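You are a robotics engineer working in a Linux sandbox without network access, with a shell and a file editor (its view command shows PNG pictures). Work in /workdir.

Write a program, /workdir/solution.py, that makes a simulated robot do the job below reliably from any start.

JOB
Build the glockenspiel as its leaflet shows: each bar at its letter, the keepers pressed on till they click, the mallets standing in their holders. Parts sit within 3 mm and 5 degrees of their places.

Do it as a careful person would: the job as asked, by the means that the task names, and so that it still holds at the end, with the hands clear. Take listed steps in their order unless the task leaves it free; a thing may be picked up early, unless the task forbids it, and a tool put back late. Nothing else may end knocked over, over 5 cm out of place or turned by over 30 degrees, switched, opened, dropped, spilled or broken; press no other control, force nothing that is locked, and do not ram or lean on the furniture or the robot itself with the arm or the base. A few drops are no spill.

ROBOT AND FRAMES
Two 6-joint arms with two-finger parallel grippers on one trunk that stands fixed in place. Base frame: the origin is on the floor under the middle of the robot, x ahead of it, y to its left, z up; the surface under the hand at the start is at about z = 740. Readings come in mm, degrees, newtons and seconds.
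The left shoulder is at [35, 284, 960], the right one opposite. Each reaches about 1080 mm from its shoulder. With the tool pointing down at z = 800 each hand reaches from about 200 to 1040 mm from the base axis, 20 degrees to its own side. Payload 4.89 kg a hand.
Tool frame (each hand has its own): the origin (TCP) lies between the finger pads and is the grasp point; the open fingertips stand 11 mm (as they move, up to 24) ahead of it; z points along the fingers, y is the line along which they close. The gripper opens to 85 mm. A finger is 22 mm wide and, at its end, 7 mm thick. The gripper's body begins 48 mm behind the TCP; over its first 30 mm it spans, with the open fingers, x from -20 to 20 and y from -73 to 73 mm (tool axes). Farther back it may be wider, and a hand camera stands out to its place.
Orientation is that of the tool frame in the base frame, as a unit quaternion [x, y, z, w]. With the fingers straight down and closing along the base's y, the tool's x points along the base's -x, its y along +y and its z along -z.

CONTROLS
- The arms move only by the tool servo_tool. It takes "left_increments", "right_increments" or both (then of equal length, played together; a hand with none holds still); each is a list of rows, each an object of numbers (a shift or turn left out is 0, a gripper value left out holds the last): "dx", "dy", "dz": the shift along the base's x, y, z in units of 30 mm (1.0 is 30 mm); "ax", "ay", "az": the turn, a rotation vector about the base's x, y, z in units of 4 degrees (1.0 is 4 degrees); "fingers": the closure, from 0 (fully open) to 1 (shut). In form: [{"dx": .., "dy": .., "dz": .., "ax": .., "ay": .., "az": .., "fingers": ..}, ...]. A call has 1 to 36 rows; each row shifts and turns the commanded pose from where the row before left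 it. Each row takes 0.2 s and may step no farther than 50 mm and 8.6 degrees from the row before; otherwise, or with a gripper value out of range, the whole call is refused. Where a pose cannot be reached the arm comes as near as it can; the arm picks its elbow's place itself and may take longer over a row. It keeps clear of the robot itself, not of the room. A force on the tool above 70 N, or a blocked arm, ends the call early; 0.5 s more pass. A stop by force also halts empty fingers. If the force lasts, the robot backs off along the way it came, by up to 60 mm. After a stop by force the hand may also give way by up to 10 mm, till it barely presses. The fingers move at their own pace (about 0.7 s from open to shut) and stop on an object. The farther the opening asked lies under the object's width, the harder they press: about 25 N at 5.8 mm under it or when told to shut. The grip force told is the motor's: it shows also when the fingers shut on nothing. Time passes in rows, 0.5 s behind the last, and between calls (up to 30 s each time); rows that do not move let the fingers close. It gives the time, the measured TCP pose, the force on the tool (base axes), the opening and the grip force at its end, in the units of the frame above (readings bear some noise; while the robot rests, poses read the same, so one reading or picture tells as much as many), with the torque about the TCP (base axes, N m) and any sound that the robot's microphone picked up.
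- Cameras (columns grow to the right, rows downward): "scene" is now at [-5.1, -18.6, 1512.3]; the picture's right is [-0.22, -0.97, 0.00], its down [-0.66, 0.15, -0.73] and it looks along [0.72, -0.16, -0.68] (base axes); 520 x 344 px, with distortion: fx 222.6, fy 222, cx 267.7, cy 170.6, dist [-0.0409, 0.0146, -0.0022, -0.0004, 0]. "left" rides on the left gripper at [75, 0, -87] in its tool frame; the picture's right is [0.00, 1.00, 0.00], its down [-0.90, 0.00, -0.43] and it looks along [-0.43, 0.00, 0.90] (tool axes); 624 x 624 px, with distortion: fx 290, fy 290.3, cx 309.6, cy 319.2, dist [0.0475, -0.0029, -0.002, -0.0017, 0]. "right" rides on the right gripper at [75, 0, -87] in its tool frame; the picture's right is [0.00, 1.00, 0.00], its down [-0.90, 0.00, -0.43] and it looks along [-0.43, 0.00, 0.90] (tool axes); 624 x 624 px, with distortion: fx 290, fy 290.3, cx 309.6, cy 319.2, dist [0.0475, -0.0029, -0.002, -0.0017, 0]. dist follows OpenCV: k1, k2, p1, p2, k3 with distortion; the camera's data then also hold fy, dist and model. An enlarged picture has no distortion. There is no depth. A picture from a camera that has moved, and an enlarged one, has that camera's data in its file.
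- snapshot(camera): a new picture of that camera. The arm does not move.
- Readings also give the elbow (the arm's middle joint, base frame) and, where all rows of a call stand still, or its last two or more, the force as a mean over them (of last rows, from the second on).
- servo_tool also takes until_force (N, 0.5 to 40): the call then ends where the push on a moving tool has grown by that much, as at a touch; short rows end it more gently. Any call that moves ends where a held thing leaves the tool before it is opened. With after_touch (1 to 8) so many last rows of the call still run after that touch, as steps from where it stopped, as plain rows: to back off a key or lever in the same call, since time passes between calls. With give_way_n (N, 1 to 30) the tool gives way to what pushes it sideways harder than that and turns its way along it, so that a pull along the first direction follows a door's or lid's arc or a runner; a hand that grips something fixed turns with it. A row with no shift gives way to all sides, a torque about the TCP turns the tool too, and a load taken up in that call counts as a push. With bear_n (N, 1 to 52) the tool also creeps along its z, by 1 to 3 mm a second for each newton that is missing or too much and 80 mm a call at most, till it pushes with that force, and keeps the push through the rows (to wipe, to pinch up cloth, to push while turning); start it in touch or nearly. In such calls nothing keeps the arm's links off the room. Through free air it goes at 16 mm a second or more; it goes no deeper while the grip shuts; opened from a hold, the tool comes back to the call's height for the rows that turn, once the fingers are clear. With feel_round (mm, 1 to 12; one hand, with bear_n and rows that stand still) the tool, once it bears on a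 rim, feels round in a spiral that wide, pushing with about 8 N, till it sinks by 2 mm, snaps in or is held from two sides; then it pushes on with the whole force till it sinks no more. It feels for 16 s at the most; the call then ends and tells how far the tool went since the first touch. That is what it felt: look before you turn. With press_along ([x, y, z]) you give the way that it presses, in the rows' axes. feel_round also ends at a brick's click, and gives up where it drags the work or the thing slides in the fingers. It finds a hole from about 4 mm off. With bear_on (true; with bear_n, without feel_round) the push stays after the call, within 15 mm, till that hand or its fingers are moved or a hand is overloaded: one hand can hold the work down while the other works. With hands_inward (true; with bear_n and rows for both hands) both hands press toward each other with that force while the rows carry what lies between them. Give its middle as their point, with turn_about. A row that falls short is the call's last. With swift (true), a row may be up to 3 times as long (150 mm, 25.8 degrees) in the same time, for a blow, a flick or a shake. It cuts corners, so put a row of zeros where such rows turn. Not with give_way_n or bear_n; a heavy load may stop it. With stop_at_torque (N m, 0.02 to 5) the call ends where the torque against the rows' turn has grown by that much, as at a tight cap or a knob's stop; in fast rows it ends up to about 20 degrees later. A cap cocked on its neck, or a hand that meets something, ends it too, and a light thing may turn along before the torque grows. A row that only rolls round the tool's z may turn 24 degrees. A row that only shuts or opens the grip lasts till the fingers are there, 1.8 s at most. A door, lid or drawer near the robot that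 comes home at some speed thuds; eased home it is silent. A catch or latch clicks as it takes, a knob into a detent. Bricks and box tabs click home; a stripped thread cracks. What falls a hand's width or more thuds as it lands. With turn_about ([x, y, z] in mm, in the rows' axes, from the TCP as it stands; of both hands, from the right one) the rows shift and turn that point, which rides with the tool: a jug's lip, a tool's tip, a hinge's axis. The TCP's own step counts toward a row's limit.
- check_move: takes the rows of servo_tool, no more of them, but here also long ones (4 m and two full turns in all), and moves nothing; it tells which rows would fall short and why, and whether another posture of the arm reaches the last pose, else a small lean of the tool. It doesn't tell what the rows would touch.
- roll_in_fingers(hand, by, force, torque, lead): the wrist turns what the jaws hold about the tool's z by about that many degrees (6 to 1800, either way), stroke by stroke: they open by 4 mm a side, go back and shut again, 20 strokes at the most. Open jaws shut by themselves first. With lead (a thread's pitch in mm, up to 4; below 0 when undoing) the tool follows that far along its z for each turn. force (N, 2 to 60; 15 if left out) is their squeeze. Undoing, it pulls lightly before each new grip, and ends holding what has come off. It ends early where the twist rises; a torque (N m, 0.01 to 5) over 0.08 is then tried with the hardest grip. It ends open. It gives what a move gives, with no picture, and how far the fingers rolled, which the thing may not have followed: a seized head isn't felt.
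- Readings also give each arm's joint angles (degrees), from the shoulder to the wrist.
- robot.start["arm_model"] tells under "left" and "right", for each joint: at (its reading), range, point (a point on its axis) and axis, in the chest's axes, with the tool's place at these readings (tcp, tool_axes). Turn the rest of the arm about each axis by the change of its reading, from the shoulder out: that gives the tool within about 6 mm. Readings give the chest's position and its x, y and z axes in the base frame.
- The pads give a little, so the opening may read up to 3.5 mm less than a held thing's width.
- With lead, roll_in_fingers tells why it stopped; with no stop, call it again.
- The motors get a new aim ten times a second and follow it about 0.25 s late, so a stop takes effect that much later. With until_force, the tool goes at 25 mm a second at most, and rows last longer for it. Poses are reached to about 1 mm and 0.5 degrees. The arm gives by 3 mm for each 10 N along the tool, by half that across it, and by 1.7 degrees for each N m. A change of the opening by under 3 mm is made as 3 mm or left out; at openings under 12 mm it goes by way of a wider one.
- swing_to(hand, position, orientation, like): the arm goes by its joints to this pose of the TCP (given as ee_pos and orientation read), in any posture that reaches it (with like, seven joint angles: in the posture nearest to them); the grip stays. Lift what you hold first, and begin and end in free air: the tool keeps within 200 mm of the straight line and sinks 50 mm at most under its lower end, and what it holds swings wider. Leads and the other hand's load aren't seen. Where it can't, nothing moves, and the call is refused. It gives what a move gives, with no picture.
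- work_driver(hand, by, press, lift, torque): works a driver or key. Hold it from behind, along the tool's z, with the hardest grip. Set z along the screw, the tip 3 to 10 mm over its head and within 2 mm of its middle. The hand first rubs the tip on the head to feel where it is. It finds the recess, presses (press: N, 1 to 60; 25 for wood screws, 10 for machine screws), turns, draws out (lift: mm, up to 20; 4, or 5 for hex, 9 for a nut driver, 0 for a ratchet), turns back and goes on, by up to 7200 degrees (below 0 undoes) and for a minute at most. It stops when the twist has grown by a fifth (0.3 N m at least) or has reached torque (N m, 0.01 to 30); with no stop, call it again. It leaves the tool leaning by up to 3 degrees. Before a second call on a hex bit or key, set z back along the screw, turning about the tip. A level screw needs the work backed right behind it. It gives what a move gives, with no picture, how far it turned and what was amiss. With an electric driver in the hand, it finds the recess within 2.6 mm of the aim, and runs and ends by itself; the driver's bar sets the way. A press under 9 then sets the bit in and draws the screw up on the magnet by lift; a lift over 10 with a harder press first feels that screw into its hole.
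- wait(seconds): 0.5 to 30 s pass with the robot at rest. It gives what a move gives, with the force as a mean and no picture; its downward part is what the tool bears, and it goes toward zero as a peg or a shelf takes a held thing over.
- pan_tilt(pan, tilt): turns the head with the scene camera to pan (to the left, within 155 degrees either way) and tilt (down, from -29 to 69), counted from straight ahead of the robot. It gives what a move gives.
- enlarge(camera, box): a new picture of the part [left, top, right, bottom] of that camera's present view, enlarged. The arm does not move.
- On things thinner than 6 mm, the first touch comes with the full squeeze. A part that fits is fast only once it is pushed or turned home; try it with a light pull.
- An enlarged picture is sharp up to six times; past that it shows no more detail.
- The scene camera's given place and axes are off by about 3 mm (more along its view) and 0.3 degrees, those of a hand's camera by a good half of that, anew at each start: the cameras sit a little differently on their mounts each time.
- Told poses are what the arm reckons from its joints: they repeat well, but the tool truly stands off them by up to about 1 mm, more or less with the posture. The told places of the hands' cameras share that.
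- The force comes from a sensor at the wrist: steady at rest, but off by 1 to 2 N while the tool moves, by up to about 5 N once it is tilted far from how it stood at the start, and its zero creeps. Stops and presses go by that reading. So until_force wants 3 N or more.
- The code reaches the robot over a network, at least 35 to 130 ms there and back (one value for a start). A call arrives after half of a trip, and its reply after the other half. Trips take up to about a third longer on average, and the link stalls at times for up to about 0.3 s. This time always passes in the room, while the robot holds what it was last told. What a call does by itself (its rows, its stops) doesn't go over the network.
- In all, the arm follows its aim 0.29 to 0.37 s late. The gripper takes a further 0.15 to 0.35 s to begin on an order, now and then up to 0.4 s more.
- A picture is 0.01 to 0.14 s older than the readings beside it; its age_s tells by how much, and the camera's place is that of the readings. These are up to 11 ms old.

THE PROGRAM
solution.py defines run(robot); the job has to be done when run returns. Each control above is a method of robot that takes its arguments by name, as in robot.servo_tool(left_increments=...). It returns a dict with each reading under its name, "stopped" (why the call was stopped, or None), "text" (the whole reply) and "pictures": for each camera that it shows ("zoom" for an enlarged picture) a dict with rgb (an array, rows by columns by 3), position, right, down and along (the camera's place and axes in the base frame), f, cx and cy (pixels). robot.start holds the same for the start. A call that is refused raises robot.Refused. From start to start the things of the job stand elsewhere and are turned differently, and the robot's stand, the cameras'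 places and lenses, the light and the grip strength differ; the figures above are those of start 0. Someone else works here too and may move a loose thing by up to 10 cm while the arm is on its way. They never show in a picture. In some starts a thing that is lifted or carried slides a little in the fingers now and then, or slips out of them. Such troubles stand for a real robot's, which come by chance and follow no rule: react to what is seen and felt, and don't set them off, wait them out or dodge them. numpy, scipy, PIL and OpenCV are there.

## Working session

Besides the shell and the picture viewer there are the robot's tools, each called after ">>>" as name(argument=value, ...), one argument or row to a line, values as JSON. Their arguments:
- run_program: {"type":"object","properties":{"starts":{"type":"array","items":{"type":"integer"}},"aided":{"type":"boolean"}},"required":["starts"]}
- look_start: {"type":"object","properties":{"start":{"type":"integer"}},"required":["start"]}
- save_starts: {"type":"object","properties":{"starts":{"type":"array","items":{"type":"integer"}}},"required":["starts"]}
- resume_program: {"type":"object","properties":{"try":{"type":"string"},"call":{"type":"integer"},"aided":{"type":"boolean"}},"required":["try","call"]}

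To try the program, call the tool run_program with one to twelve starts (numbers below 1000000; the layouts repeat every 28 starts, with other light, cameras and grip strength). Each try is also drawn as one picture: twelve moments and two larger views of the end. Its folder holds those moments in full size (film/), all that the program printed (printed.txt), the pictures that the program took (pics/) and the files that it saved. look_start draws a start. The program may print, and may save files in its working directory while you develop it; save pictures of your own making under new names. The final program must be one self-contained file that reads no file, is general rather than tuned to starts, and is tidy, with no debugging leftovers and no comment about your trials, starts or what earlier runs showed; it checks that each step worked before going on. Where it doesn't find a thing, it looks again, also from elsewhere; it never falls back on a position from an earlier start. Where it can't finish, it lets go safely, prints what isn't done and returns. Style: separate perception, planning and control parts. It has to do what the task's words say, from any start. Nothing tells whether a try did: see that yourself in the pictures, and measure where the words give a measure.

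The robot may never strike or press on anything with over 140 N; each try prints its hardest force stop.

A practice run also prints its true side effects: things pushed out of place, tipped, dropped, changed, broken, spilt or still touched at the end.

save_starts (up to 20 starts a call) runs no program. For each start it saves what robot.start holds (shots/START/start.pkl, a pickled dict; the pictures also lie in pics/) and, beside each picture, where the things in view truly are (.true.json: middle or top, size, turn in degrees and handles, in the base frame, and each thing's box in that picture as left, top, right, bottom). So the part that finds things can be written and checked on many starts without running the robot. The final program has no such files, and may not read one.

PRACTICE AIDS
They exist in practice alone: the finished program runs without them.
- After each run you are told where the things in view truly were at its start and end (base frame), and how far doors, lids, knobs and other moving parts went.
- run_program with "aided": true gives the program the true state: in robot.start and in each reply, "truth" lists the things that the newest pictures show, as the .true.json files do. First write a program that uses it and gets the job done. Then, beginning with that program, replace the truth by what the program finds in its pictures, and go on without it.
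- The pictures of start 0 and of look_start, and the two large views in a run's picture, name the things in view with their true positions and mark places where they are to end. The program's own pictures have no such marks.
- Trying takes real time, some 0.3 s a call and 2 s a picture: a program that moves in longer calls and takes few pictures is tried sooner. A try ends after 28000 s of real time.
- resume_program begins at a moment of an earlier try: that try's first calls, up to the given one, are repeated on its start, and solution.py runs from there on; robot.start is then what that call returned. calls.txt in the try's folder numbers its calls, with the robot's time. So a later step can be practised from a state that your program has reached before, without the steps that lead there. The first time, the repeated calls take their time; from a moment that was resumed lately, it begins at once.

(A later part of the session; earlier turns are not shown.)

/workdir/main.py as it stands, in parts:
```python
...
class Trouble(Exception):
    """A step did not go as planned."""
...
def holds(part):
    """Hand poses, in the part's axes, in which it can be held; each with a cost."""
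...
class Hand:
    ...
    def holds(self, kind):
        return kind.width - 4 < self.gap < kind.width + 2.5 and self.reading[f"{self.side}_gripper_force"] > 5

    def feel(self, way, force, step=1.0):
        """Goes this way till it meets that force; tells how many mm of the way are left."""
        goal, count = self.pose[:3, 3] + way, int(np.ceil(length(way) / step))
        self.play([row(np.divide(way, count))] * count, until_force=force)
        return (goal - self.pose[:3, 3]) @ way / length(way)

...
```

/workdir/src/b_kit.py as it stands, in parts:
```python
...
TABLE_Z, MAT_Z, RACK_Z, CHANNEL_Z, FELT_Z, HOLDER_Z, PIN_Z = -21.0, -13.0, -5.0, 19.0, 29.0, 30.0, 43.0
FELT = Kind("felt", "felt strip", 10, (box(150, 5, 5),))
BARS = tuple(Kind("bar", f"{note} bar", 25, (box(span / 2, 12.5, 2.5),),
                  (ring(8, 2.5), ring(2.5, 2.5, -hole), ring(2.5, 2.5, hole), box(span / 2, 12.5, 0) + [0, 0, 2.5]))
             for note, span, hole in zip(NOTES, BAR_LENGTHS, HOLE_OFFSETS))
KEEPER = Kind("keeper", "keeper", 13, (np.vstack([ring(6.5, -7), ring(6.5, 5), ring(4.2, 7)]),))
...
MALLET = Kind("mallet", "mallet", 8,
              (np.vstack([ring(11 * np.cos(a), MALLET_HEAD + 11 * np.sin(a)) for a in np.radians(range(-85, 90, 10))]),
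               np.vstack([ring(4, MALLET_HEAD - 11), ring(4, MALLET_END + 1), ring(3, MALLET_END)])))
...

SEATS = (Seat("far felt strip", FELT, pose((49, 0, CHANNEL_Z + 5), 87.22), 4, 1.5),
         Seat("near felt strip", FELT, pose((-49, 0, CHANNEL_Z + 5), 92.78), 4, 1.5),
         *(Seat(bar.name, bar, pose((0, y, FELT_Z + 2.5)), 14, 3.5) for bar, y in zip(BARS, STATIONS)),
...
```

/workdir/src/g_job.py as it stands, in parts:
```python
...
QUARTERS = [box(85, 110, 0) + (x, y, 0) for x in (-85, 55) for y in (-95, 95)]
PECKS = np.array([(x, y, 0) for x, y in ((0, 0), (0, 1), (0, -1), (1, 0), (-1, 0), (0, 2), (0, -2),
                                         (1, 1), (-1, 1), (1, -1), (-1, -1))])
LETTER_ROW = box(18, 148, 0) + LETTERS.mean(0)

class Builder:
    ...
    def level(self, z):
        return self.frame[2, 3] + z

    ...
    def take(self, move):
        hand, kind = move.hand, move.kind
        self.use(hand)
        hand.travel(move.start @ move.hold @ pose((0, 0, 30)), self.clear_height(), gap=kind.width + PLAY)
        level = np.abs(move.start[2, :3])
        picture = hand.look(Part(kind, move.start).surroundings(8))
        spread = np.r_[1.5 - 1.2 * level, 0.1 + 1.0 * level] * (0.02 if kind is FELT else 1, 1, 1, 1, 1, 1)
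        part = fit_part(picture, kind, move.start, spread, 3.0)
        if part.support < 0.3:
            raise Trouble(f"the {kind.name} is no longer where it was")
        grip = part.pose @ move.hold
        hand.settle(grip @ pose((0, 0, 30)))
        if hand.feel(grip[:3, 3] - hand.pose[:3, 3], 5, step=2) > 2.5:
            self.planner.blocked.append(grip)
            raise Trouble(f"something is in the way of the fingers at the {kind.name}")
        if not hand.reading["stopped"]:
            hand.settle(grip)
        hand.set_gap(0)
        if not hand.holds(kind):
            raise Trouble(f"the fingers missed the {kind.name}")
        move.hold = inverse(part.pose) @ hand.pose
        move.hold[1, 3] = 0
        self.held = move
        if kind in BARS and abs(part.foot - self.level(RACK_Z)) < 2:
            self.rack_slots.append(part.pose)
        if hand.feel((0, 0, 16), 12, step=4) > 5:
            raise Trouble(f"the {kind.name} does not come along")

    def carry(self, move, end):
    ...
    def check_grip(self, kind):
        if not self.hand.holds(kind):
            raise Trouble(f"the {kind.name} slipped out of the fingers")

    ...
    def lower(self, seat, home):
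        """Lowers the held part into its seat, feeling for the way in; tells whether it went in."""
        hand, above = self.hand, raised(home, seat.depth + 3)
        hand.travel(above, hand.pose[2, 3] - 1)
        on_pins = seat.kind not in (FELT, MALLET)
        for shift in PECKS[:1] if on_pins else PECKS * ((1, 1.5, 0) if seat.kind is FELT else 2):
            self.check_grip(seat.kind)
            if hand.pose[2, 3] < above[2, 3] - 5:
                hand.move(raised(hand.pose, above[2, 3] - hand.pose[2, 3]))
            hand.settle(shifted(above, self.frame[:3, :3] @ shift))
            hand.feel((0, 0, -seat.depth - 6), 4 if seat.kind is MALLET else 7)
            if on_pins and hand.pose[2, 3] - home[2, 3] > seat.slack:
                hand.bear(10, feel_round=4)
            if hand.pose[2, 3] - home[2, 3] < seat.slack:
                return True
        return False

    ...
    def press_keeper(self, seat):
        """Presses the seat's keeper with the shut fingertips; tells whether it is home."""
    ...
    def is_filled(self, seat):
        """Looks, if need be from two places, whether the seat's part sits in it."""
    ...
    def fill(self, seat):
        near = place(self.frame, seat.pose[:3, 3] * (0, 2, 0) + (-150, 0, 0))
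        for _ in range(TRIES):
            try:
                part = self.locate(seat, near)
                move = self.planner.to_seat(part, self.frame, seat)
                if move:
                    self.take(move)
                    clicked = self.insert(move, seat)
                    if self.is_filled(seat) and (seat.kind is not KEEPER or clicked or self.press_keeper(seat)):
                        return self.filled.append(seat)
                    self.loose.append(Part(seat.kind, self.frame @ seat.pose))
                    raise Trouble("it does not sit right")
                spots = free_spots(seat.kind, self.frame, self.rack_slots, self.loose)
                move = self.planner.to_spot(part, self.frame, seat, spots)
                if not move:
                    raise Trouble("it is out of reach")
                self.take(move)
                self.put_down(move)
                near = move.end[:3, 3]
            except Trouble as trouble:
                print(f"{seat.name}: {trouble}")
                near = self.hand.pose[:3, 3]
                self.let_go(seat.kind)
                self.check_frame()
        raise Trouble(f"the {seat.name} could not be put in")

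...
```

```bash
cd /workdir && cat src/e_plan.py src/f_move.py; cat dev.py e0.py lg.sh
```

```text
# =============================================================================
# Planning
# =============================================================================
class Reach:
    """Tells how far an arm is from being stretched out."""

    def __init__(self, model, chest):
        points, axes = np.array(model["point"], float), np.array(model["axis"], float)
        sideways = axes[1] / length(axes[1])
        flat = points - np.outer(points @ sideways, sideways)
        self.base = points[0] + chest
        self.links = length(flat[3] - flat[1]) + length(flat[4] - flat[3])
        self.offset = (points[5] - points[0]) @ sideways
        self.forearm_to_wrist = length(flat[6] - flat[5] - axes[6] * ((flat[6] - flat[5]) @ axes[6]))
        self.wrist_to_tip = abs((np.array(model["tcp"]) - points[5]) @ axes[6]) + FINGERTIP

    def spare(self, hand):
        up = hand[:3, 2]
        wrist = hand[:3, 3] + up * self.wrist_to_tip - self.base
        heading = np.arctan2(wrist[1], wrist[0]) - np.arcsin(np.clip(self.offset / length(wrist[:2]), -1, 1))
        ahead = np.array([np.cos(heading), np.sin(heading), 0])
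        link = np.cross([-ahead[1], ahead[0], 0], up)
        end = wrist - self.forearm_to_wrist * link / length(link)
        return self.links - np.hypot(end @ ahead, end[2])

    def drawn_in(self, hand, margin=4.0):
        """The pose, moved towards the arm's base if it is out of reach."""
        for _ in range(3):
            inward = (self.base - hand[:3, 3]) * [1, 1, 0]
            hand = shifted(hand, inward / length(inward) * max(0.0, margin - self.spare(hand)))
        return hand


def viewpoint(reach, point, distance, yaw=0.0, pitch=0.0, roll=0.0):
    """The hand pose whose camera shows the point clear of the fingers, leaning back if it must."""
    upright = pose((0, 0, 0), yaw, pitch, roll) @ pose((75 - 0.14 * distance, 0, distance - 111))
    inward = reach.base - point
    heading = np.degrees(np.arctan2(inward[1], inward[0]))
    for lean in range(0, 41, 4):
        hand = pose(point, heading, lean) @ pose(yaw=-heading) @ upright
        if reach.spare(hand) > 12:
            break
    return hand


def holds(part):
    """Hand poses, in the part's axes, in which it can be held; each with a cost."""
    def tip_height(corner_height, pitch):
        return corner_height - 11 * np.sin(np.radians(pitch))

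    if part.kind is FELT:
        return [(pose((along, 0, tip_height(0.5, pitch)), 0, pitch), 0.2 * abs(along) - 0.4 * pitch)
                for along in (0, -38, 38) for pitch in (0, -10)]
    if part.kind in BARS:
        usual = itertools.product((0,), (0, -10, -15, -20, -25), (0, -5, 5, -10, 10))
        stretched = itertools.product((0, -12), (-25, -33), (-13, 13, -16, 16))
        return [(pose((along, 0, -4), 0, pitch, roll), 0.3 * abs(along)) for along, pitch, roll in (*usual, *stretched)]
    if part.kind is MALLET:
        return [(pose(pitch=pitch) @ pose((0, 0, -4), yaw), 0) for pitch, yaw in ((-50, 0), (-90, 0), (-90, 180))]
    if tilt(part.pose) < 45:
        return [(pose((-0.16 * pitch, 0, tip_height(-4.5, pitch)), 0, pitch), 0) for pitch in (0, -10, -15, -20, -25, -30)]
    return [(pose((-1, 0, -2), 0, 35 - tilt(part.pose)) @ pose(yaw=yaw), 0) for yaw in (0, 180)]


def tilt(where):
    return np.degrees(np.arccos(np.clip(where[2, 2], -1, 1)))


def twins(kind, where):
    """The poses in which the part looks as it does at this one."""
    spins = kind in (KEEPER, MALLET) and abs(where[2, 2]) > 0.7
    return [where @ pose(yaw=yaw) for yaw in range(0, 360, 15 if spins else 180)]


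@dataclass(eq=False)
class Transfer:
    """A hand takes a part at `start` and brings it to `end`; `hold` is the hand's pose in the part's axes."""
    cost: float
    hand: object
    kind: Kind
    hold: np.ndarray
    start: np.ndarray
    end: np.ndarray


class Planner:
    """Chooses the hand, the hold and, where one hold won't do, a place for changing it."""

    def __init__(self, hands):
        self.hands = hands
        self.blocked, self.balls = [], []

    def strain(self, hand, frame, where):
        """How awkward a pose is for the hand; without end if it is out of reach or the hand would hit something."""
        spare = min(hand.reach.spare(where), hand.reach.spare(raised(where, 30))) if where[2, 2] > 0.5 else 0
        if spare < 9:
            return np.inf
        yaw, pitch, roll = angles(where)
        local = inverse(frame) @ where
        body = place(local, HAND_BODY)
        hits = np.any(body[:, 2] < np.where(over_plate(body, 15), PIN_Z + 6, 15)) or np.any(body[:, 0] > LEAFLET_X)
        for x, y, z in place(inverse(local), np.reshape(self.balls, (-1, 3))):
            hits |= -120 < x < 80 and abs(y) < 95 and z > -20
        if hits or abs(yaw) > 125:
            return np.inf
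        return 0.2 * abs(pitch) + 0.5 * abs(roll) + 0.02 * abs(yaw) + 0.4 * max(22 - spare, 0)

    def grips(self, part, frame, hold):
        """Cost, part pose and hold of each way to take the part by this hold, the fingers clear of the ground."""
        local = place(inverse(frame), part.middle)
        on_table = part.foot - frame[2, 3] < TABLE_Z + 4
        ground = frame[2, 3] + (TABLE_Z if on_table else 0 if over_plate(local, -10) else MAT_Z)
        for start in twins(part.kind, part.pose):
            fingers = place(start @ hold, finger_points(part.kind.width + PLAY))
            lift = max(ground + 1.2 - fingers[:, 2].min(), 0)
            hand = raised(start @ hold, lift)
            if lift > 5.5 or hand[2, 2] < 0.5:
                continue
            cost = 3 * lift + 40 * sum(length(np.concatenate(difference(hand, other))) < 20 for other in self.blocked)
            if part.picture:
                room = place(hand, finger_points(part.kind.width + PLAY + 3) * (1.15, 1, 1))
                cost += np.sum(cluttered(part.picture, room, on_table) & (room[:, 2] < ground + 17))
            yield cost, start, inverse(start) @ hand

    def transfer(self, part, frame, ends):
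        """The easiest way to bring the part to one of these (cost, pose) pairs, or None."""
        best = Transfer(np.inf, *[None] * 5)
        for hold, hold_cost in holds(part):
            grips = list(self.grips(part, frame, hold))
            for hand in self.hands if grips else ():
                take, start, held = min(((cost + self.strain(hand, frame, start @ held), start, held)
                                         for cost, start, held in grips), key=first)
                if take < best.cost:
                    put, end = min(((cost + self.strain(hand, frame, end @ held) - np.trace(end.T[:3, :3] @ start[:3, :3]), end)
                                    for cost, end in ends), key=first)
                    put += 3
                    if hold_cost + take + put < best.cost:
                        best = Transfer(hold_cost + take + put, hand, part.kind, held, start, end)
        return best if best.hand else None

    def to_seat(self, part, frame, seat):
        if part.kind is KEEPER and tilt(part.pose) > 45:
            return None
        rolls = (0, -5, 5, -10, 10, -15, 15, -20, 20) if seat.kind is FELT else (0,)
        ends = [(0.5 * abs(roll), resting(seat.kind, end @ pose(roll=roll), Part(seat.kind, end).foot))
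                for end in twins(seat.kind, frame @ seat.pose) for roll in rolls]
        return self.transfer(part, frame, ends)

    def to_press(self, frame, top):
        """The hand and its pose for pressing with the shut fingertips on a keeper's top."""
        ways = [(self.strain(hand, frame, end), hand, end) for hand in self.hands for pitch in range(0, -31, -5)
                for end in [top @ pose(pitch=pitch) @ pose((9 * (pitch < 0), 0, 0))]]
        cost, hand, end = min(ways, key=first)
        return Transfer(cost, hand, KEEPER, np.eye(4), end, end)

    def to_spot(self, part, frame, seat, spots):
        """The way to the spot from which the part gets to its seat best; a toppled keeper is turned towards upright."""
        ends = []
        for spot in spots:
            onward = self.to_seat(Part(part.kind, spot), frame, seat)
            cost = onward.cost if onward else 200
            if part.kind is KEEPER and tilt(part.pose) > 45:
                leaning = [pose(spot[:3, 3], yaw, tilt(part.pose) - 70) for yaw in range(0, 360, 30)]
                ends += [(cost, resting(KEEPER, end, Part(KEEPER, spot).foot)) for end in leaning]
            else:
                ends += [(cost, end) for end in twins(part.kind, spot)]
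        return self.transfer(part, frame, ends) if ends else None


def first(items):
    return items[0]


def resting(kind, where, level):
    """The pose, raised or lowered till the part's lowest point is at this level."""
    return raised(where, level - Part(kind, where).foot)


def free_spots(kind, frame, rack_slots, others):
    """Poses at which a part can be put down clear of the others: on the mat before the frame, or on a rack."""
    lying = pose(yaw=90, pitch=88 if kind is MALLET else 0)
    spots = [resting(kind, frame @ pose((x, y, 0)) @ lying, frame[2, 3] + MAT_Z)
             for x in (-130, -160) for y in ((-100, -20, 60) if kind is KEEPER else (-20,))]
    if kind in BARS:
        spots = [*rack_slots, *spots]

    def spine(part):
        ends = part.corners[np.argsort(part.kind.corners[:, np.ptp(part.kind.corners, axis=0).argmax()])[[0, -1]]]
        return np.linspace(*ends, 30)[:, :2]

    return [spot for spot in spots if all(
        length(spine(Part(kind, spot))[:, None] - spine(other), axis=2).min() > 24 for other in others)]


# =============================================================================
# Control
# =============================================================================
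class Hand:
    """One arm with its gripper and camera."""

    def __init__(self, robot, side):
        self.robot, self.side = robot, side
        self.reading = robot.start
        self.reach = Reach(robot.start["arm_model"][side], np.array(robot.start["chest position"]))
        self.mount, self.gains = np.zeros(6), np.ones(3)
        self.first_picture = Picture(robot.start["pictures"][side])
        self.camera_in_hand = inverse(self.pose) @ self.first_picture.camera

    @property
    def pose(self):
        tcp = pose(self.reading[f"{self.side}_ee_pos"])
        tcp[:3, :3] = Rotation.from_quat(self.reading[f"{self.side}_orientation"]).as_matrix()
        return tcp @ inverse(TCP_IN_HAND)

    @property
    def gap(self):
        return self.reading[f"{self.side}_finger_gap"]

    @property
    def force(self):
        return np.array(self.reading[f"{self.side}_ft_force"])

    @property
    def torque(self):
        return np.array(self.reading[f"{self.side}_ft_torque"])

    def as_first_seen(self, where, points):
        """Points that stand to the first picture as these would to a picture taken from `where`."""
        return place(self.first_picture.camera @ inverse(where @ self.camera_in_hand), points)

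    def would_show(self, where, points):
        return self.first_picture.shows(self.as_first_seen(where, points))

    def look(self, points):
        """An enlarged picture of that part of the view which holds these points."""
        pixels = self.first_picture.pixels(self.as_first_seen(self.pose, points))
        size = np.array(self.first_picture.rgb.shape[1::-1])
        low, high = np.clip(pixels.min(0) - 8, 0, size), np.clip(pixels.max(0) + 8, 0, size)
        side = np.clip((high - low).max(), size.min() / 6, size.min())
        corner = np.clip((low + high - side) / 2, 0, size - side)
        reply = self.robot.enlarge(camera=self.side, box=[int(edge) for edge in (*corner, *(corner + side))])
        return Picture(reply["pictures"]["zoom"], self.mount, self.gains)

    def play(self, rows, **options):
        """Runs rows in as many calls as they need; tells whether a force stopped them."""
        for first in range(0, len(rows), 36):
            self.reading = self.robot.servo_tool(**{f"{self.side}_increments": rows[first:first + 36]}, **options)
            if self.reading["stopped"]:
                return True
        return False

    def rows_through(self, poses):
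        tcps = [where @ TCP_IN_HAND for where in (self.pose, *poses)]
        return [row(*difference(a, b)) for a, b in zip(tcps, tcps[1:])]

    def move(self, *targets, gap=None, pace=30.0):
        """Glides through free air to each of these poses in turn."""
        path, start = [], self.pose
        for target in targets:
            path += glide(start, target, pace)
            start = target
        rows = self.rows_through([self.reach.drawn_in(where) for where in path])
        if gap is not None:
            rows[0]["fingers"] = 1 - gap / FULL_GAP
        if self.play(rows):
            raise Trouble(f"a move was stopped: {self.reading['stopped']}")

    def travel(self, target, height, gap=None, pace=30.0):
        """Goes up to this height, across, and down to the target."""
        start = self.pose
        corners = [raised(end, height - end[2, 3]) for end in (start, target) if end[2, 3] < height - 2]
        self.move(*corners, target, gap=gap, pace=pace)

    def settle(self, target):
        """Takes out what is left of the way to the target, in the servo's smallest steps."""
        if length(difference(self.pose, target)[0]) > 6:
            self.move(target)
        for _ in range(4):
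            shift, turn = difference(self.pose @ TCP_IN_HAND, target @ TCP_IN_HAND)
            if length(shift) > 8:
                raise Trouble(f"the {self.side} hand does not get to its place")
            shift = np.round(shift / SERVO_SHIFT) * SERVO_SHIFT * (np.abs(shift) > 0.6 * SERVO_SHIFT)
            turn = np.round(turn / SERVO_TURN) * SERVO_TURN * (np.abs(turn) > 0.6 * SERVO_TURN)
            if not (shift.any() or turn.any()):
                return
            self.play([row(shift, turn), {}])

    def set_gap(self, gap):
        self.play([{"fingers": 1 - gap / FULL_GAP}])

    def holds(self, kind):
        return kind.width - 4 < self.gap < kind.width + 2.5 and self.reading[f"{self.side}_gripper_force"] > 5

    def feel(self, way, force, step=1.0):
        """Goes this way till it meets that force; tells how many mm of the way are left."""
        goal, count = self.pose[:3, 3] + way, int(np.ceil(length(way) / step))
        self.play([row(np.divide(way, count))] * count, until_force=force)
        return (goal - self.pose[:3, 3]) @ way / length(way)

    def bear(self, force, rows=({},) * 5, **options):
        """Pushes straight down with this force while the rows run."""
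        self.play(list(rows), bear_n=force, press_along=[0, 0, -1], **options)

    def heard_click(self):
        return any(line.startswith("heard") and ("snap" in line or "click" in line)
                   for line in self.reading["text"].splitlines())


def row(shift, turn=(0, 0, 0)):
    values = [*np.divide(shift, 30), *np.divide(turn, 4)]
    return {name: float(value) for name, value in zip(("dx", "dy", "dz", "ax", "ay", "az"), values)}


def glide(start, end, pace):
    """Poses along a straight way, one for each row, slow at both ends."""
    turn = angles(end) - angles(start)
    shift = end[:3, 3] - start[:3, 3]
    tcp_way = length(shift) + np.radians(np.abs(turn).sum()) * FINGERTIP
    count = int(np.ceil(max(tcp_way / pace, np.abs(turn).sum() / 5.0, 1)))
    shares = (1 - np.cos(np.pi * np.arange(1, count + 1) / count)) / 2
    return [pose(start[:3, 3] + share * shift, *(angles(start) + share * turn)) for share in shares]
import pickle, sys, os, traceback
from PIL import Image
np.set_printoptions(precision=2,suppress=True,linewidth=250)
def show(p): return np.r_[p[:3,3],angles(p)]
LOG=open('log.txt','w'); CALLS=[0]; B=[None]; NP=[0]
def log(*a): print('[%d]'%CALLS[0],*a,file=LOG,flush=True)
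def loc(p):
    import warnings
    with warnings.catch_warnings():
        warnings.simplefilter('ignore'); return show(inverse(B[0].frame)@p)
class Proxy:
    def __init__(s,r): s.r=r; s.start=r.start; s.Refused=r.Refused
    def __getattr__(s,n):
        f=getattr(s.r,n)
        def g(**k):
            rep=f(**k); CALLS[0]+=1
            if n=='servo_tool':
                side='left' if 'left_increments' in k else 'right'; rows=k[side+'_increments']
                opts={a:b for a,b in k.items() if 'increments' not in a and a!='press_along'}
                extra=[l for l in rep['text'].split('\n') if l and not l.startswith(('t:','left_','right_','chest','head','right joints','left joints'))]
                if opts or extra or (len(rows)==1 and 'fingers' in rows[0]):
                    h=B[0].hands[side]; h.reading=rep
                    log('    ',side[0],len(rows),opts,loc(h.pose),'F',h.force,'T',h.torque*10,'gap',h.gap,rep[side+'_gripper_force'],' | '.join(extra)[:330])
            return rep
        return g
def overlay(part,tag,guess=None):
    p=part.picture; im=np.clip(p.rgb*1.2,0,255).astype(np.uint8).copy()
    for w,c in ((guess,(255,0,255)),(part.pose,(0,255,0))):
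        if w is None: continue
        for u in p.pixels(place(w,outline(p,part.kind,w)[0])): cv2.circle(im,(int(round(u[0])),int(round(u[1]))),1,c,-1)
    cv2.putText(im,'%d %s %.2f'%(CALLS[0],tag,part.support),(5,22),0,0.7,(255,255,0),2)
    Image.fromarray(im).save('o%04d_%s.jpg'%(CALLS[0],tag),quality=85)
_fit=fit_part
def fit_part(picture,kind,guess,spread,reach=4.0):
    part=_fit(picture,kind,guess,spread,reach); who=sys._getframe(1).f_code.co_name
    if who in ('take','carry','sits','grounded','fit_held','sight_mallet'):
        d=inverse(guess)@part.pose
        log('  fit',who,kind.name,'s%.2f'%part.support,loc(part.pose),'d',np.r_[d[:3,3],Rotation.from_matrix(d[:3,:3]).as_rotvec(degrees=True)],'off %.1f'%offset(part,guess))
        overlay(part,who,guess)
    return part
_fme=fit_mallet_end
def fit_mallet_end(picture,guess):
    part=_fme(picture,guess); d=inverse(guess)@part.pose
    log('  fit end s%.2f'%part.support,loc(part.pose),'d',np.r_[d[:3,3],Rotation.from_matrix(d[:3,:3]).as_rotvec(degrees=True)],'tip',loc(part.pose@pose((0,0,MALLET_END)))[:3])
    overlay(replace(part,kind=MALLET_FOOT),'end',guess); return part
def wrap(name,before=None,after=None):
    f=getattr(Builder,name)
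    def g(s,*a,**k):
        if before: before(s,*a)
        r=f(s,*a,**k)
        if after: after(s,r,*a)
        return r
    setattr(Builder,name,g)
_init=Builder.__init__
def init(s,robot):
    B[0]=s; st=dict(globals().get('START',robot.start)); st.pop('truth',None)
    st['pictures']={k:{**v,'rgb':np.zeros((*np.shape(v['rgb'])[:2],1),np.uint8)[:,:,:0]} for k,v in st['pictures'].items()}
    pickle.dump(st,open('start.pkl','wb')); _init(s,Proxy(robot))
Builder.__init__=init
def save(s,seat):
    log('SEAT',seat.name,'t',s.hand.reading['t'])
    pickle.dump(dict(frame=s.frame,loose=[(KINDS.index(p.kind),p.pose,p.support) for p in s.loose],slots=s.rack_slots,filled=len(s.filled),hand=s.hand.side,
        cal={k:(h.mount,h.gains) for k,h in s.hands.items()}),open('state_%d.pkl'%CALLS[0],'wb'))
KINDS=[FELT,*BARS,KEEPER,MALLET]
wrap('fill',save)
wrap('take',lambda s,m,*a: log('  take',m.hand.side,'cost %.0f'%m.cost,loc(m.start@m.hold),'->',loc(m.end@m.hold)))
wrap('calibrate_camera',None,lambda s,r,h: log('cal',h.side,h.mount,h.gains,show(s.frame)))
wrap('track',None,lambda s,r,*a: log('  track',r,show(s.frame)[:4]))
wrap('examine',None,lambda s,r,h: log('  examine',h.kind.name,loc(h.pose)[:3],'s%.2f'%h.support,'->',r and loc(r.pose)))
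_print=print
def print(*a,**k):
    _print(*a,**k)
    if 'file' not in k: log('PRINT',*a)
_move=Hand.move
def mv(s,*a,**k):
    _move(s,*a,**k)
    lag=s.pose[:3,3]-s.reach.drawn_in(a[-1])[:3,3]
    if length(lag)>2.5 and sys._getframe(1).f_code.co_name!='release': log('     lag',lag,'spare %.0f %.0f'%(s.reach.spare(a[-1]),s.reach.spare(s.pose)),s.reading[s.side+'_joint angles'])
Hand.move=mv
_look=Hand.look
def lk(s,pts):
    p=_look(s,pts); Image.fromarray(np.clip(p.rgb*1.2,0,255).astype(np.uint8)).save('p%04d.jpg'%CALLS[0],quality=85)
    pickle.dump((p.told,p.camera,p.focal,p.middle,s.gains,B[0].frame,s.pose),open('p%04d.pkl'%CALLS[0],'wb')); return p
Hand.look=lk

#!/bin/bash
# lg.sh run from to
awk -v a=$2 -v b=$3 '{n=substr($1,2)+0; if(n>=a&&n<=b) print}' runs/$1/log.txt | sed -E "s/stopped in row ([0-9]+) \([a-z ]+\): the force on the tool changed[^|]*/STOP\1/; s/ +/ /g; s/\[ /[/g; s/ \]/]/g; s/'until_force'/uf/; s/\.([0-9])[0-9]/.\1/g" | cut -c1-${4:-240}
```

```bash
cd /workdir && ./lg.sh 022_start5 150 185 200; cat e1.py; ls runs | tail -20; nproc
```

```text
[150] r 10 {uf: 7} [-49.4 2.7 26.3 93.1 0. -0.1] F [-0.4 0.2 1.7] T [-2.1 -0.2 0.] gap 8.6 28.2 STOP10
[151] r 5 {'bear_n': 6} [-49.5 2.7 26.3 93.1 0.0 -0.2] F [0.9 -0.4 6.1] T [-0.2 -0.3 0.2] gap 8.6 27.5 
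[152] r 14 {'bear_n': 7} [-49.4 2.8 26.3 93.1 0.2 -0.0] F [-1.2 -0.2 6.8] T [3.2 1.2 0.7] gap 8.6 28.1 
[152] EXP (0, 2, 0) [-0.3 1.9 0.1] z 1.9 1.9 1.9 T [-0.0 -0.0 0.0] [0.3 0.1 0.0] end [0.2 2.5 0.2] dt 3.5 None
[153] lag [-0.2 -0.4 -3.4] spare 44 44 [9.8, 64.7, 0.0, 37.8, 102.5, 90.5, -83.1]
[155] r 10 {uf: 7} [-49.6 -1.6 26.5 92.7 0.9 -0.4] F [-0.2 0. 1.9] T [-1.9 -0.4 0.3] gap 8.6 27.8 STOP10
[156] r 5 {'bear_n': 6} [-49.6 -1.8 26.3 92.7 1.1 -0.4] F [-0.7 -0.1 6.4] T [-2. 0.2 0.3] gap 8.6 27.8 
[157] r 14 {'bear_n': 7} [-49.2 -1.9 26.3 92.7 0.9 -0.6] F [-0.5 -0.1 6.1] T [-1.6 0.3 0.] gap 8.6 27.7 
[157] EXP (0, -2, 0) [-0.2 -2.0 -0.2] z 2.1 1.9 1.9 T [-0.2 0.0 0.0] [-0.1 0.0 0.] end [0.3 -2.2 -0.1] dt 3.5 None
[158] lag [-0.2 -0.1 -4.1] spare 47 48 [9.6, 64.1, 0.0, 39.3, 103.7, 90.7, -83.0]
[161] r 10 {uf: 7} [-49.5 -0.2 26.3 92.7 0.8 -0.1] F [-0.1 0.9 2.] T [-3.4 0. 0.3] gap 8.6 28.0 STOP10
[162] r 5 {'bear_n': 6} [-49.4 -0.3 26.2 92.7 0.7 -0.2] F [-0.6 0.1 5.6] T [-2.4 0.3 0.1] gap 8.6 27.9 
[163] r 14 {'bear_n': 7} [-49.8 -0.4 26.1 92.7 0.7 -0.2] F [-0.6 0.2 7.9] T [-2.1 0.7 0.5] gap 8.6 27.8 
[163] EXP (0, 0, 0) [-0.0 -0.6 -0.0] z 1.9 1.8 1.7 T [-0.2 0.0 0.0] [-0.2 0.0 0.0] end [-0.1 -0.7 -0.0] dt 3.5 None
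[164] lag [-0.3 0.0 -3.5] spare 46 44 [9.5, 64.6, 0.0, 38.0, 102.3, 90.1, -83.0]
[166] r 10 {uf: 7} [-49.8 0.6 24.2 92.7 0.1 -0.3] F [0.2 -0.9 4.7] T [3.5 1.6 0.4] gap 8.6 28.0 
[167] r 5 {'bear_n': 6} [-49.7 0.7 24.2 92.7 0.1 -0.3] F [-0.1 -0.5 6.2] T [3. 1.6 0.3] gap 8.6 28.2 
[168] r 14 {'bear_n': 7} [-49. 1.0 24.0 92.7 0.1 -0.3] F [-1.1 -1.3 7.7] T [3.8 1.2 0.] gap 8.6 28.0 
[168] EXP (0, 0, 0) [-0.5 0.2 -0.0] z -0.2 -0.2 -0.4 T [0.3 0.1 0.0] [0.3 0.1 0.] end [0.6 0.7 -0.0] dt 3.5 None
[169] lag [-0.9 -0.2 -3.3] spare 45 46 [9.8, 64.3, 0.0, 38.6, 103.1, 90.7, -82.8]
[171] track True [941.3 -144.6 760.4 -0.2]
[172] fit fit_held felt strip s0.2 [-113.8 -0.7 66.2 92.7 -0.0 -0.2] d [-0. -0.2 -0.4 0.0 -0.1 -0.0] off 0.5
[175] r 10 {uf: 7} [-49.8 -0.5 25.9 92.8 0.9 0.0] F [0. -0.6 1.6] T [-0.3 0. 0.2] gap 8.6 27.7 STOP10
[176] r 1 {} [-49.8 -0.5 25.8 92.8 0.9 0.0] F [0. -0.1 0.6] T [0.2 0. 0.2] gap 17.2 0.1 
[179] track True [941. -144.6 760.5 -0.2]
[180] SEAT far mallet t 326.6
[184] examine mallet [-237.6 -19.7 1.9] s0.4 -> [-238.4 -21.6 0.1 -89.9 90.5 0.]
[184] take right cost 23 [-238.4 -19.0 -2.8 -89.9 40.5 0.] -> [25.0 -180.7 129.4 -0. -50. 0.]
_lower=Builder.lower
def lower(s,seat,home):
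    hand=s.hand; above=raised(home,seat.depth+3)
    if seat.kind is FELT: offs=[(0,0,0),(0,0,.4),(0,0,-.4),(1,0,0),(-1,0,0),(0,2,0),(0,-2,0),(0,0,0),(0,0,0)]
    elif seat.kind is MALLET: offs=[(0,0,0),(2,0,0),(-2,0,0),(0,2,0),(0,-2,0),(3.5,0,0),(0,3.5,0),(-3,-3,0),(0,0,0)]
    else: return _lower(s,seat,home)
    for dx,dy,dyaw in offs:
        tgt=shifted(above,(dx,dy,0)); tgt=pose(tgt[:3,3],dyaw)@pose(-tgt[:3,3])@tgt
        hand.travel(tgt,hand.pose[2,3]-1); hand.settle(tgt)
        e=loc(hand.pose)-loc(home)
        hand.feel((0,0,-seat.depth-6),4 if seat.kind is MALLET else 7); z1=hand.pose[2,3]-home[2,3]
        hand.bear(6); z2=hand.pose[2,3]-home[2,3]; T=hand.torque; t0=hand.reading['t']
        if seat.kind is FELT:
            W=[(1,0,0),(0,0,0),(-1,0,0),(-1,0,0),(0,0,0),(1,0,0),(0,2,0),(0,0,0),(0,-2,0),(0,-2,0),(0,0,0),(0,2,0),(0,0,0),(0,0,0)]
            hand.bear(7,[row(w) for w in W])
        elif z2>8: hand.bear(10,feel_round=4)
        z3=hand.pose[2,3]-home[2,3]
        log('EXP',(dx,dy,dyaw),e[[0,1,3]],'z %.1f %.1f %.1f'%(z1,z2,z3),'T',T,hand.torque,'end',(loc(hand.pose)-loc(home))[[0,1,3]],'dt %.1f'%(hand.reading['t']-t0),hand.reading['stopped'])
        hand.move(raised(hand.pose,above[2,3]+3-hand.pose[2,3]))
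    (s.sight_mallet if seat.kind is MALLET else s.sight)(s.held,s.END); home=s.frame@s.END@s.held.hold
    return _lower(s,seat,home)
Builder.lower=lower
wrap('insert',lambda s,m,seat: setattr(s,'END',inverse(s.frame)@m.end))
def build(s):
    s.prepare()
    for seat in (SEATS[0],SEATS[1],SEATS[-2]): s.fill(seat)
Builder.build=build
013_start18
013_start5
014_start11
015_start26
015_start5
015_start8
016_start0
017_start0
018_start0
019_start0
020_start11
020_start18
020_start2
020_start26
020_start5
020_start8
021_start2
021_start5
022_start2
022_start5
2
```

```bash
cd /workdir && for r in 020_start8 020_start11 020_start18 020_start26 020_start2; do echo == $r; grep -nE "SEAT (far felt|near felt|low C)|take (left|right)|until_force': 7|fit_held" runs/$r/log.txt | awk '/SEAT low C/{exit} {print}' | sed -E "s/stopped in row ([0-9]+) \([a-z ]+\): the force on the tool changed[^|]*/STOP\1/; s/ +/ /g; s/\[ /[/g; s/ \]/]/g; s/'until_force'/uf/; s/\.([0-9])[0-9]/.\1/g" | cut -c1-150 | head -16; done
```

```text
== 020_start8
4:[26] SEAT far felt strip t 60.0
7:[30] take right cost 34 [-164.6 -18.7 -5.6 90. -10. -0.] -> [48.1 0.0 27.6 87.2 -10. -20.]
12:[38] fit fit_held felt strip s0.4 [-74.4 -0.2 69.2 87.7 0.3 -19.8] d [-0. -1.7 0.1 -0.0 0.1 0.5] off 3.2
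14:[41] r 10 {uf: 7} [46.5 0.0 27.2 87.2 -10.3 -20.4] F [-2.8 0.8 5.1] T [-2.4 -0.9 -0.9] gap 8.4 25.4 
27:[57] take right cost 34 [-127.3 -19.1 -5.6 90.0 -10. -0.] -> [48.1 0.0 27.6 87.2 -10. -20.]
32:[65] fit fit_held felt strip s0.3 [-72.2 0.1 68.6 86.7 -1.0 -19.9] d [0. -1.5 0.0 -0.0 -0.8 -0.2] off 2.9
34:[72] r 10 {uf: 7} [46.9 0.1 36.6 87.0 -9.1 -20.0] F [0.5 1. 4.5] T [-1.9 -1.4 -0.6] gap 8.4 24.3 STOP7
35:[77] r 10 {uf: 7} [47.1 2.3 36.2 87.4 -9.0 -20.3] F [-1.2 1.6 4.5] T [-2.8 -1.8 -1.] gap 8.4 24.4 STOP7
36:[82] r 10 {uf: 7} [47.6 -3.0 36.1 87.2 -8.5 -20.3] F [-1.6 2.7 3.6] T [0.1 -2.5 -1.1] gap 8.4 25.4 STOP7
37:[87] r 10 {uf: 7} [48.0 1.0 36.3 87.0 -9.5 -20.1] F [-1.4 0.7 4.1] T [-2.1 -2.4 -0.9] gap 8.4 25.2 STOP7
38:[92] r 10 {uf: 7} [45.8 -0.7 36.2 87.3 -8.9 -20.3] F [0.1 1.8 3.1] T [0.6 -1.6 -0.5] gap 8.4 25.4 STOP7
39:[97] r 10 {uf: 7} [46.9 4.2 36.3 87.2 -8.6 -20.3] F [-0.3 -1.4 1.3] T [-0.8 -2.7 -0.3] gap 8.4 24.6 STOP7
40:[102] r 10 {uf: 7} [47.3 -4.4 36.1 87.4 -9.1 -20.1] F [0.6 3.9 3.1] T [-2.2 -2.5 -1.] gap 8.4 25.0 STOP7
41:[107] r 10 {uf: 7} [47.8 2.7 36. 87.2 -9.2 -20.3] F [0. -1.2 3.6] T [-1.5 -2.1 -0.3] gap 8.4 24.1 STOP7
42:[112] r 10 {uf: 7} [45.6 0.3 36.1 87.3 -9.1 -20.3] F [-0.2 0. 3.1] T [-1.3 -1.2 -0.5] gap 8.4 24.5 STOP8
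43:[117] r 10 {uf: 7} [48.6 -2.5 36.1 87.5 -9.2 -20.4] F [0. 1.7 4.1] T [-2.2 -1.4 -0.6] gap 8.4 24.8 STOP8
== 020_start11
4:[26] SEAT far felt strip t 65.5
7:[30] take right cost 19 [-164.8 -18.7 -7.5 -90.0 -0. -0.] -> [48.8 0.0 25.6 -92.7 0. 15.]
12:[38] fit fit_held felt strip s0.3 [-86.2 -0.8 68.2 -92.8 -0.7 15.2] d [-0. -0.2 -0.1 -0.0 -0.5 -0.1] off 1.3
14:[41] r 10 {uf: 7} [48.9 0.7 25.8 -92.5 0.3 15.2] F [0.7 0.2 1.] T [-1.2 0.1 -0.1] gap 8.2 35.6 STOP10
18:[46] SEAT near felt strip t 100.3
21:[48] take right cost 4 [-127.8 -18.3 -7.5 -90.0 -0. -0.] -> [-49. -0. 24.5 -87.2 0. 0.]
26:[58] fit fit_held felt strip s0.3 [-107.4 0.0 66.5 -87.1 -0.2 0.3] d [-0. -0.1 -0.2 0.0 -0.2 0.1] off 0.7
28:[61] r 10 {uf: 7} [-48.3 0.2 24.4 -87.2 -0.0 -0.0] F [-1.4 0.7 6.] T [-4.3 -1. 0.9] gap 8.2 36.1 
== 020_start18
4:[26] SEAT far felt strip t 62.6
7:[30] take right cost 19 [-164.6 -18.4 -7.5 89.9 0. 0.] -> [48.8 0.0 25.6 87.2 0. -15.]
12:[41] fit fit_held felt strip s0.2 [-77.4 0.2 68.8 87.3 -0.1 -14.7] d [-0. -1.1 0.1 0.0 -0.2 0.1] off 1.5
14:[44] r 10 {uf: 7} [47.7 -0.3 25.3 87.2 0.0 -15.3] F [-1.9 0.3 4.4] T [-0.2 -1.1 -0.3] gap 8.3 22.7 
18:[49] SEAT near felt strip t 100.0
21:[51] take right cost 4 [-130.7 -41.4 -7.5 -87.8 0. -0.] -> [-49. -0. 24.5 -87.2 0. 0.]
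26:[60] fit fit_held felt strip s0.4 [-109.5 -0.1 67.2 -87.6 0.0 0.2] d [0. 0.5 0.1 -0.0 0.0 -0.3] off 1.5
28:[67] r 10 {uf: 7} [-48.7 -0.0 24.4 -87.0 -0.0 0.2] F [-0.3 0.4 0.6] T [-1.2 -0.6 -0.1] gap 8.3 23.0 STOP10
== 020_start26
4:[26] SEAT far felt strip t 62.8
7:[30] take right cost 22 [-164.6 -18.3 -7.5 -90.0 -0. -0.] -> [48.8 0.0 25.6 -92.7 0. 15.]
12:[37] fit fit_held felt strip s0.3 [-87.0 -0.1 68.5 -92.5 0.0 15.0] d [0. -0.4 0.1 0.0 0.2 -0.0] off 0.8
14:[41] r 10 {uf: 7} [49.6 0.1 26.6 -93.1 0. 15.0] F [0.1 -0.2 1.2] T [0.4 -0.3 0.6] gap 7.9 36.5 STOP10
18:[46] SEAT near felt strip t 96.9
21:[48] take right cost 4 [-128.2 -18.6 -7.5 -89.9 0. -0.] -> [-49. -0. 24.5 -87.2 0. 0.]
26:[60] fit fit_held felt strip s0.4 [-108.7 -0.6 66.2 -87.0 0.2 0.2] d [0. -0.8 0.1 0.0 0.2 0.0] off 1.0
28:[64] r 10 {uf: 7} [-47.6 1.2 25.4 -87.1 0. 0.] F [0.9 0.7 0.6] T [-0.1 1.2 0.2] gap 7.9 36.9 STOP10
== 020_start2
4:[26] SEAT far felt strip t 60.1
7:[30] take right cost 14 [-164.7 -18.4 -7.5 89.9 0. -0.] -> [48.9 0. 25.2 87.2 -0. -10.]
12:[38] fit fit_held felt strip s0.3 [-90.0 -0.2 67.8 87.5 0.4 -9.9] d [-0. 1.0 0.0 -0.0 0.2 0.4] off 2.3
15:[41] fit fit_held felt strip s0.4 [-164.6 -18.4 66.8 89.9 -0.1 -0.3] d [0. 0.1 0.0 -0.0 0.0 -0.] off 0.2
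21:[49] take right cost 14 [-127.9 -18.5 -7.5 90. 0. -0.] -> [48.9 0. 25.2 87.2 -0. -10.]
26:[56] fit fit_held felt strip s0.2 [-89.8 0.3 67.1 86.8 0.3 -10.1] d [-0. 1.1 0.1 -0.0 0.2 -0.2] off 1.7
29:[60] fit fit_held felt strip s0.4 [-131.9 -19.3 67.4 -89.6 -0.3 0.2] d [-0. -2.4 0.2 0.0 -0.0 0.0] off 2.7
35:[68] take right cost 14 [-130.5 -18.3 -7.5 89.7 -0. -0.] -> [48.9 0. 25.2 87.2 0. -10.]
40:[76] fit fit_held felt strip s0.3 [-89.1 0.5 67.8 87.0 -0.4 -9.8] d [0. 1.0 0.2 -0.0 -0.4 -0.2] off 1.7
43:[79] fit fit_held felt strip s0.3 [-130.4 -18.2 66.8 89.7 0.1 -0.1] d [0. -0.0 0.2 0. -0.0 0.0] off 0.3
49:[87] take right cost 14 [-130.6 -18.8 -7.5 89.8 -0. -0.] -> [48.9 0. 25.2 87.2 0. -10.]
54:[94] fit fit_held felt strip s0.3 [-89.3 -0.1 67.6 87.1 0.1 -10.1] d [-0. 1.0 0.0 -0.0 0.0 -0.2] off 1.7
57:[97] fit fit_held felt strip s0.4 [-131.3 -18.2 67.0 89.9 -0.0 0.0] d [0. 0.1 0.1 -0. 0. 0.0] off 0.3
63:[105] take right cost 14 [-129.5 -18.3 -7.5 89.9 0. -0.] -> [48.9 0. 25.2 87.2 -0. -10.]
68:[113] fit fit_held felt strip s0.3 [-89.5 -0.0 67.8 87.4 0.0 -9.8] d [0. 0.9 0.1 -0.0 -0.1 -0.1] off 1.3
71:[116] fit fit_held felt strip s0.3 [-129.5 -17.7 67.6 89.7 -0.7 -0.0] d [0. 0.1 0.3 -0. -0.6 -0.1] off 1.7
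```

```bash
cd /workdir && python3 - <<'E'
import re
def sub(f,a,b):
    s=open(f).read(); assert s.count(a)==1,(f,a,s.count(a)); open(f,'w').write(s.replace(a,b))
sub('src/b_kit.py','87.22), 4, 1.5)','87.22), 4, 1.0)')
sub('src/b_kit.py','92.78), 4, 1.5)','92.78), 4, 1.0)')
g='src/g_job.py'
sub(g,'''PECKS = np.array([(x, y, 0) for x, y in ((0, 0), (0, 1), (0, -1), (1, 0), (-1, 0), (0, 2), (0, -2),
                                         (1, 1), (-1, 1), (1, -1), (-1, -1))])
''','''PECKS = {FELT: ((0, 0), (0, 1), (0, -1), (0, 2), (0, -2), (1, 0), (-1, 0), (1, 1), (-1, 1), (1, -1), (-1, -1)),
         MALLET: ((0, 0), (2, 0), (-2, 0), (0, 2), (0, -2), (2, 2), (-2, 2), (2, -2), (-2, -2))}
''')
sub(g,'''        on_pins = seat.kind not in (FELT, MALLET)
        for shift in PECKS[:1] if on_pins else PECKS * ((1, 1.5, 0) if seat.kind is FELT else 2):
''','''        on_pins = seat.kind not in PECKS
        for x, y in PECKS.get(seat.kind, [(0, 0)]):
''')
sub(g,'self.frame[:3, :3] @ shift))','self.frame[:3, :3] @ (x, y, 0)))')
sub(g,'''        self.held = move
        if kind in BARS and abs(part.foot - self.level(RACK_Z)) < 2:
            self.rack_slots.append(part.pose)
        if hand.feel((0, 0, 16), 12, step=4) > 5:
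            raise Trouble(f"the {kind.name} does not come along")
''','''        if hand.feel((0, 0, 16), 12, step=4) > 5 and hand.holds(kind):
            raise Trouble(f"the {kind.name} does not come along")
        self.held = move
        self.check_grip(kind)
        if kind in BARS and abs(part.foot - self.level(RACK_Z)) < 2:
            self.rack_slots.append(part.pose)
''')
sub(g,'''                    if self.is_filled(seat) and (seat.kind is not KEEPER or clicked or self.press_keeper(seat)):
                        return self.filled.append(seat)
''','''                    if clicked or (self.is_filled(seat) and (seat.kind is not KEEPER or self.press_keeper(seat))):
                        return self.filled.append(seat)
                    if seat.kind is MALLET:
                        self.planner.balls.pop()
''')
E
python3 mk.py e0.py
```

```text
(no output)
```

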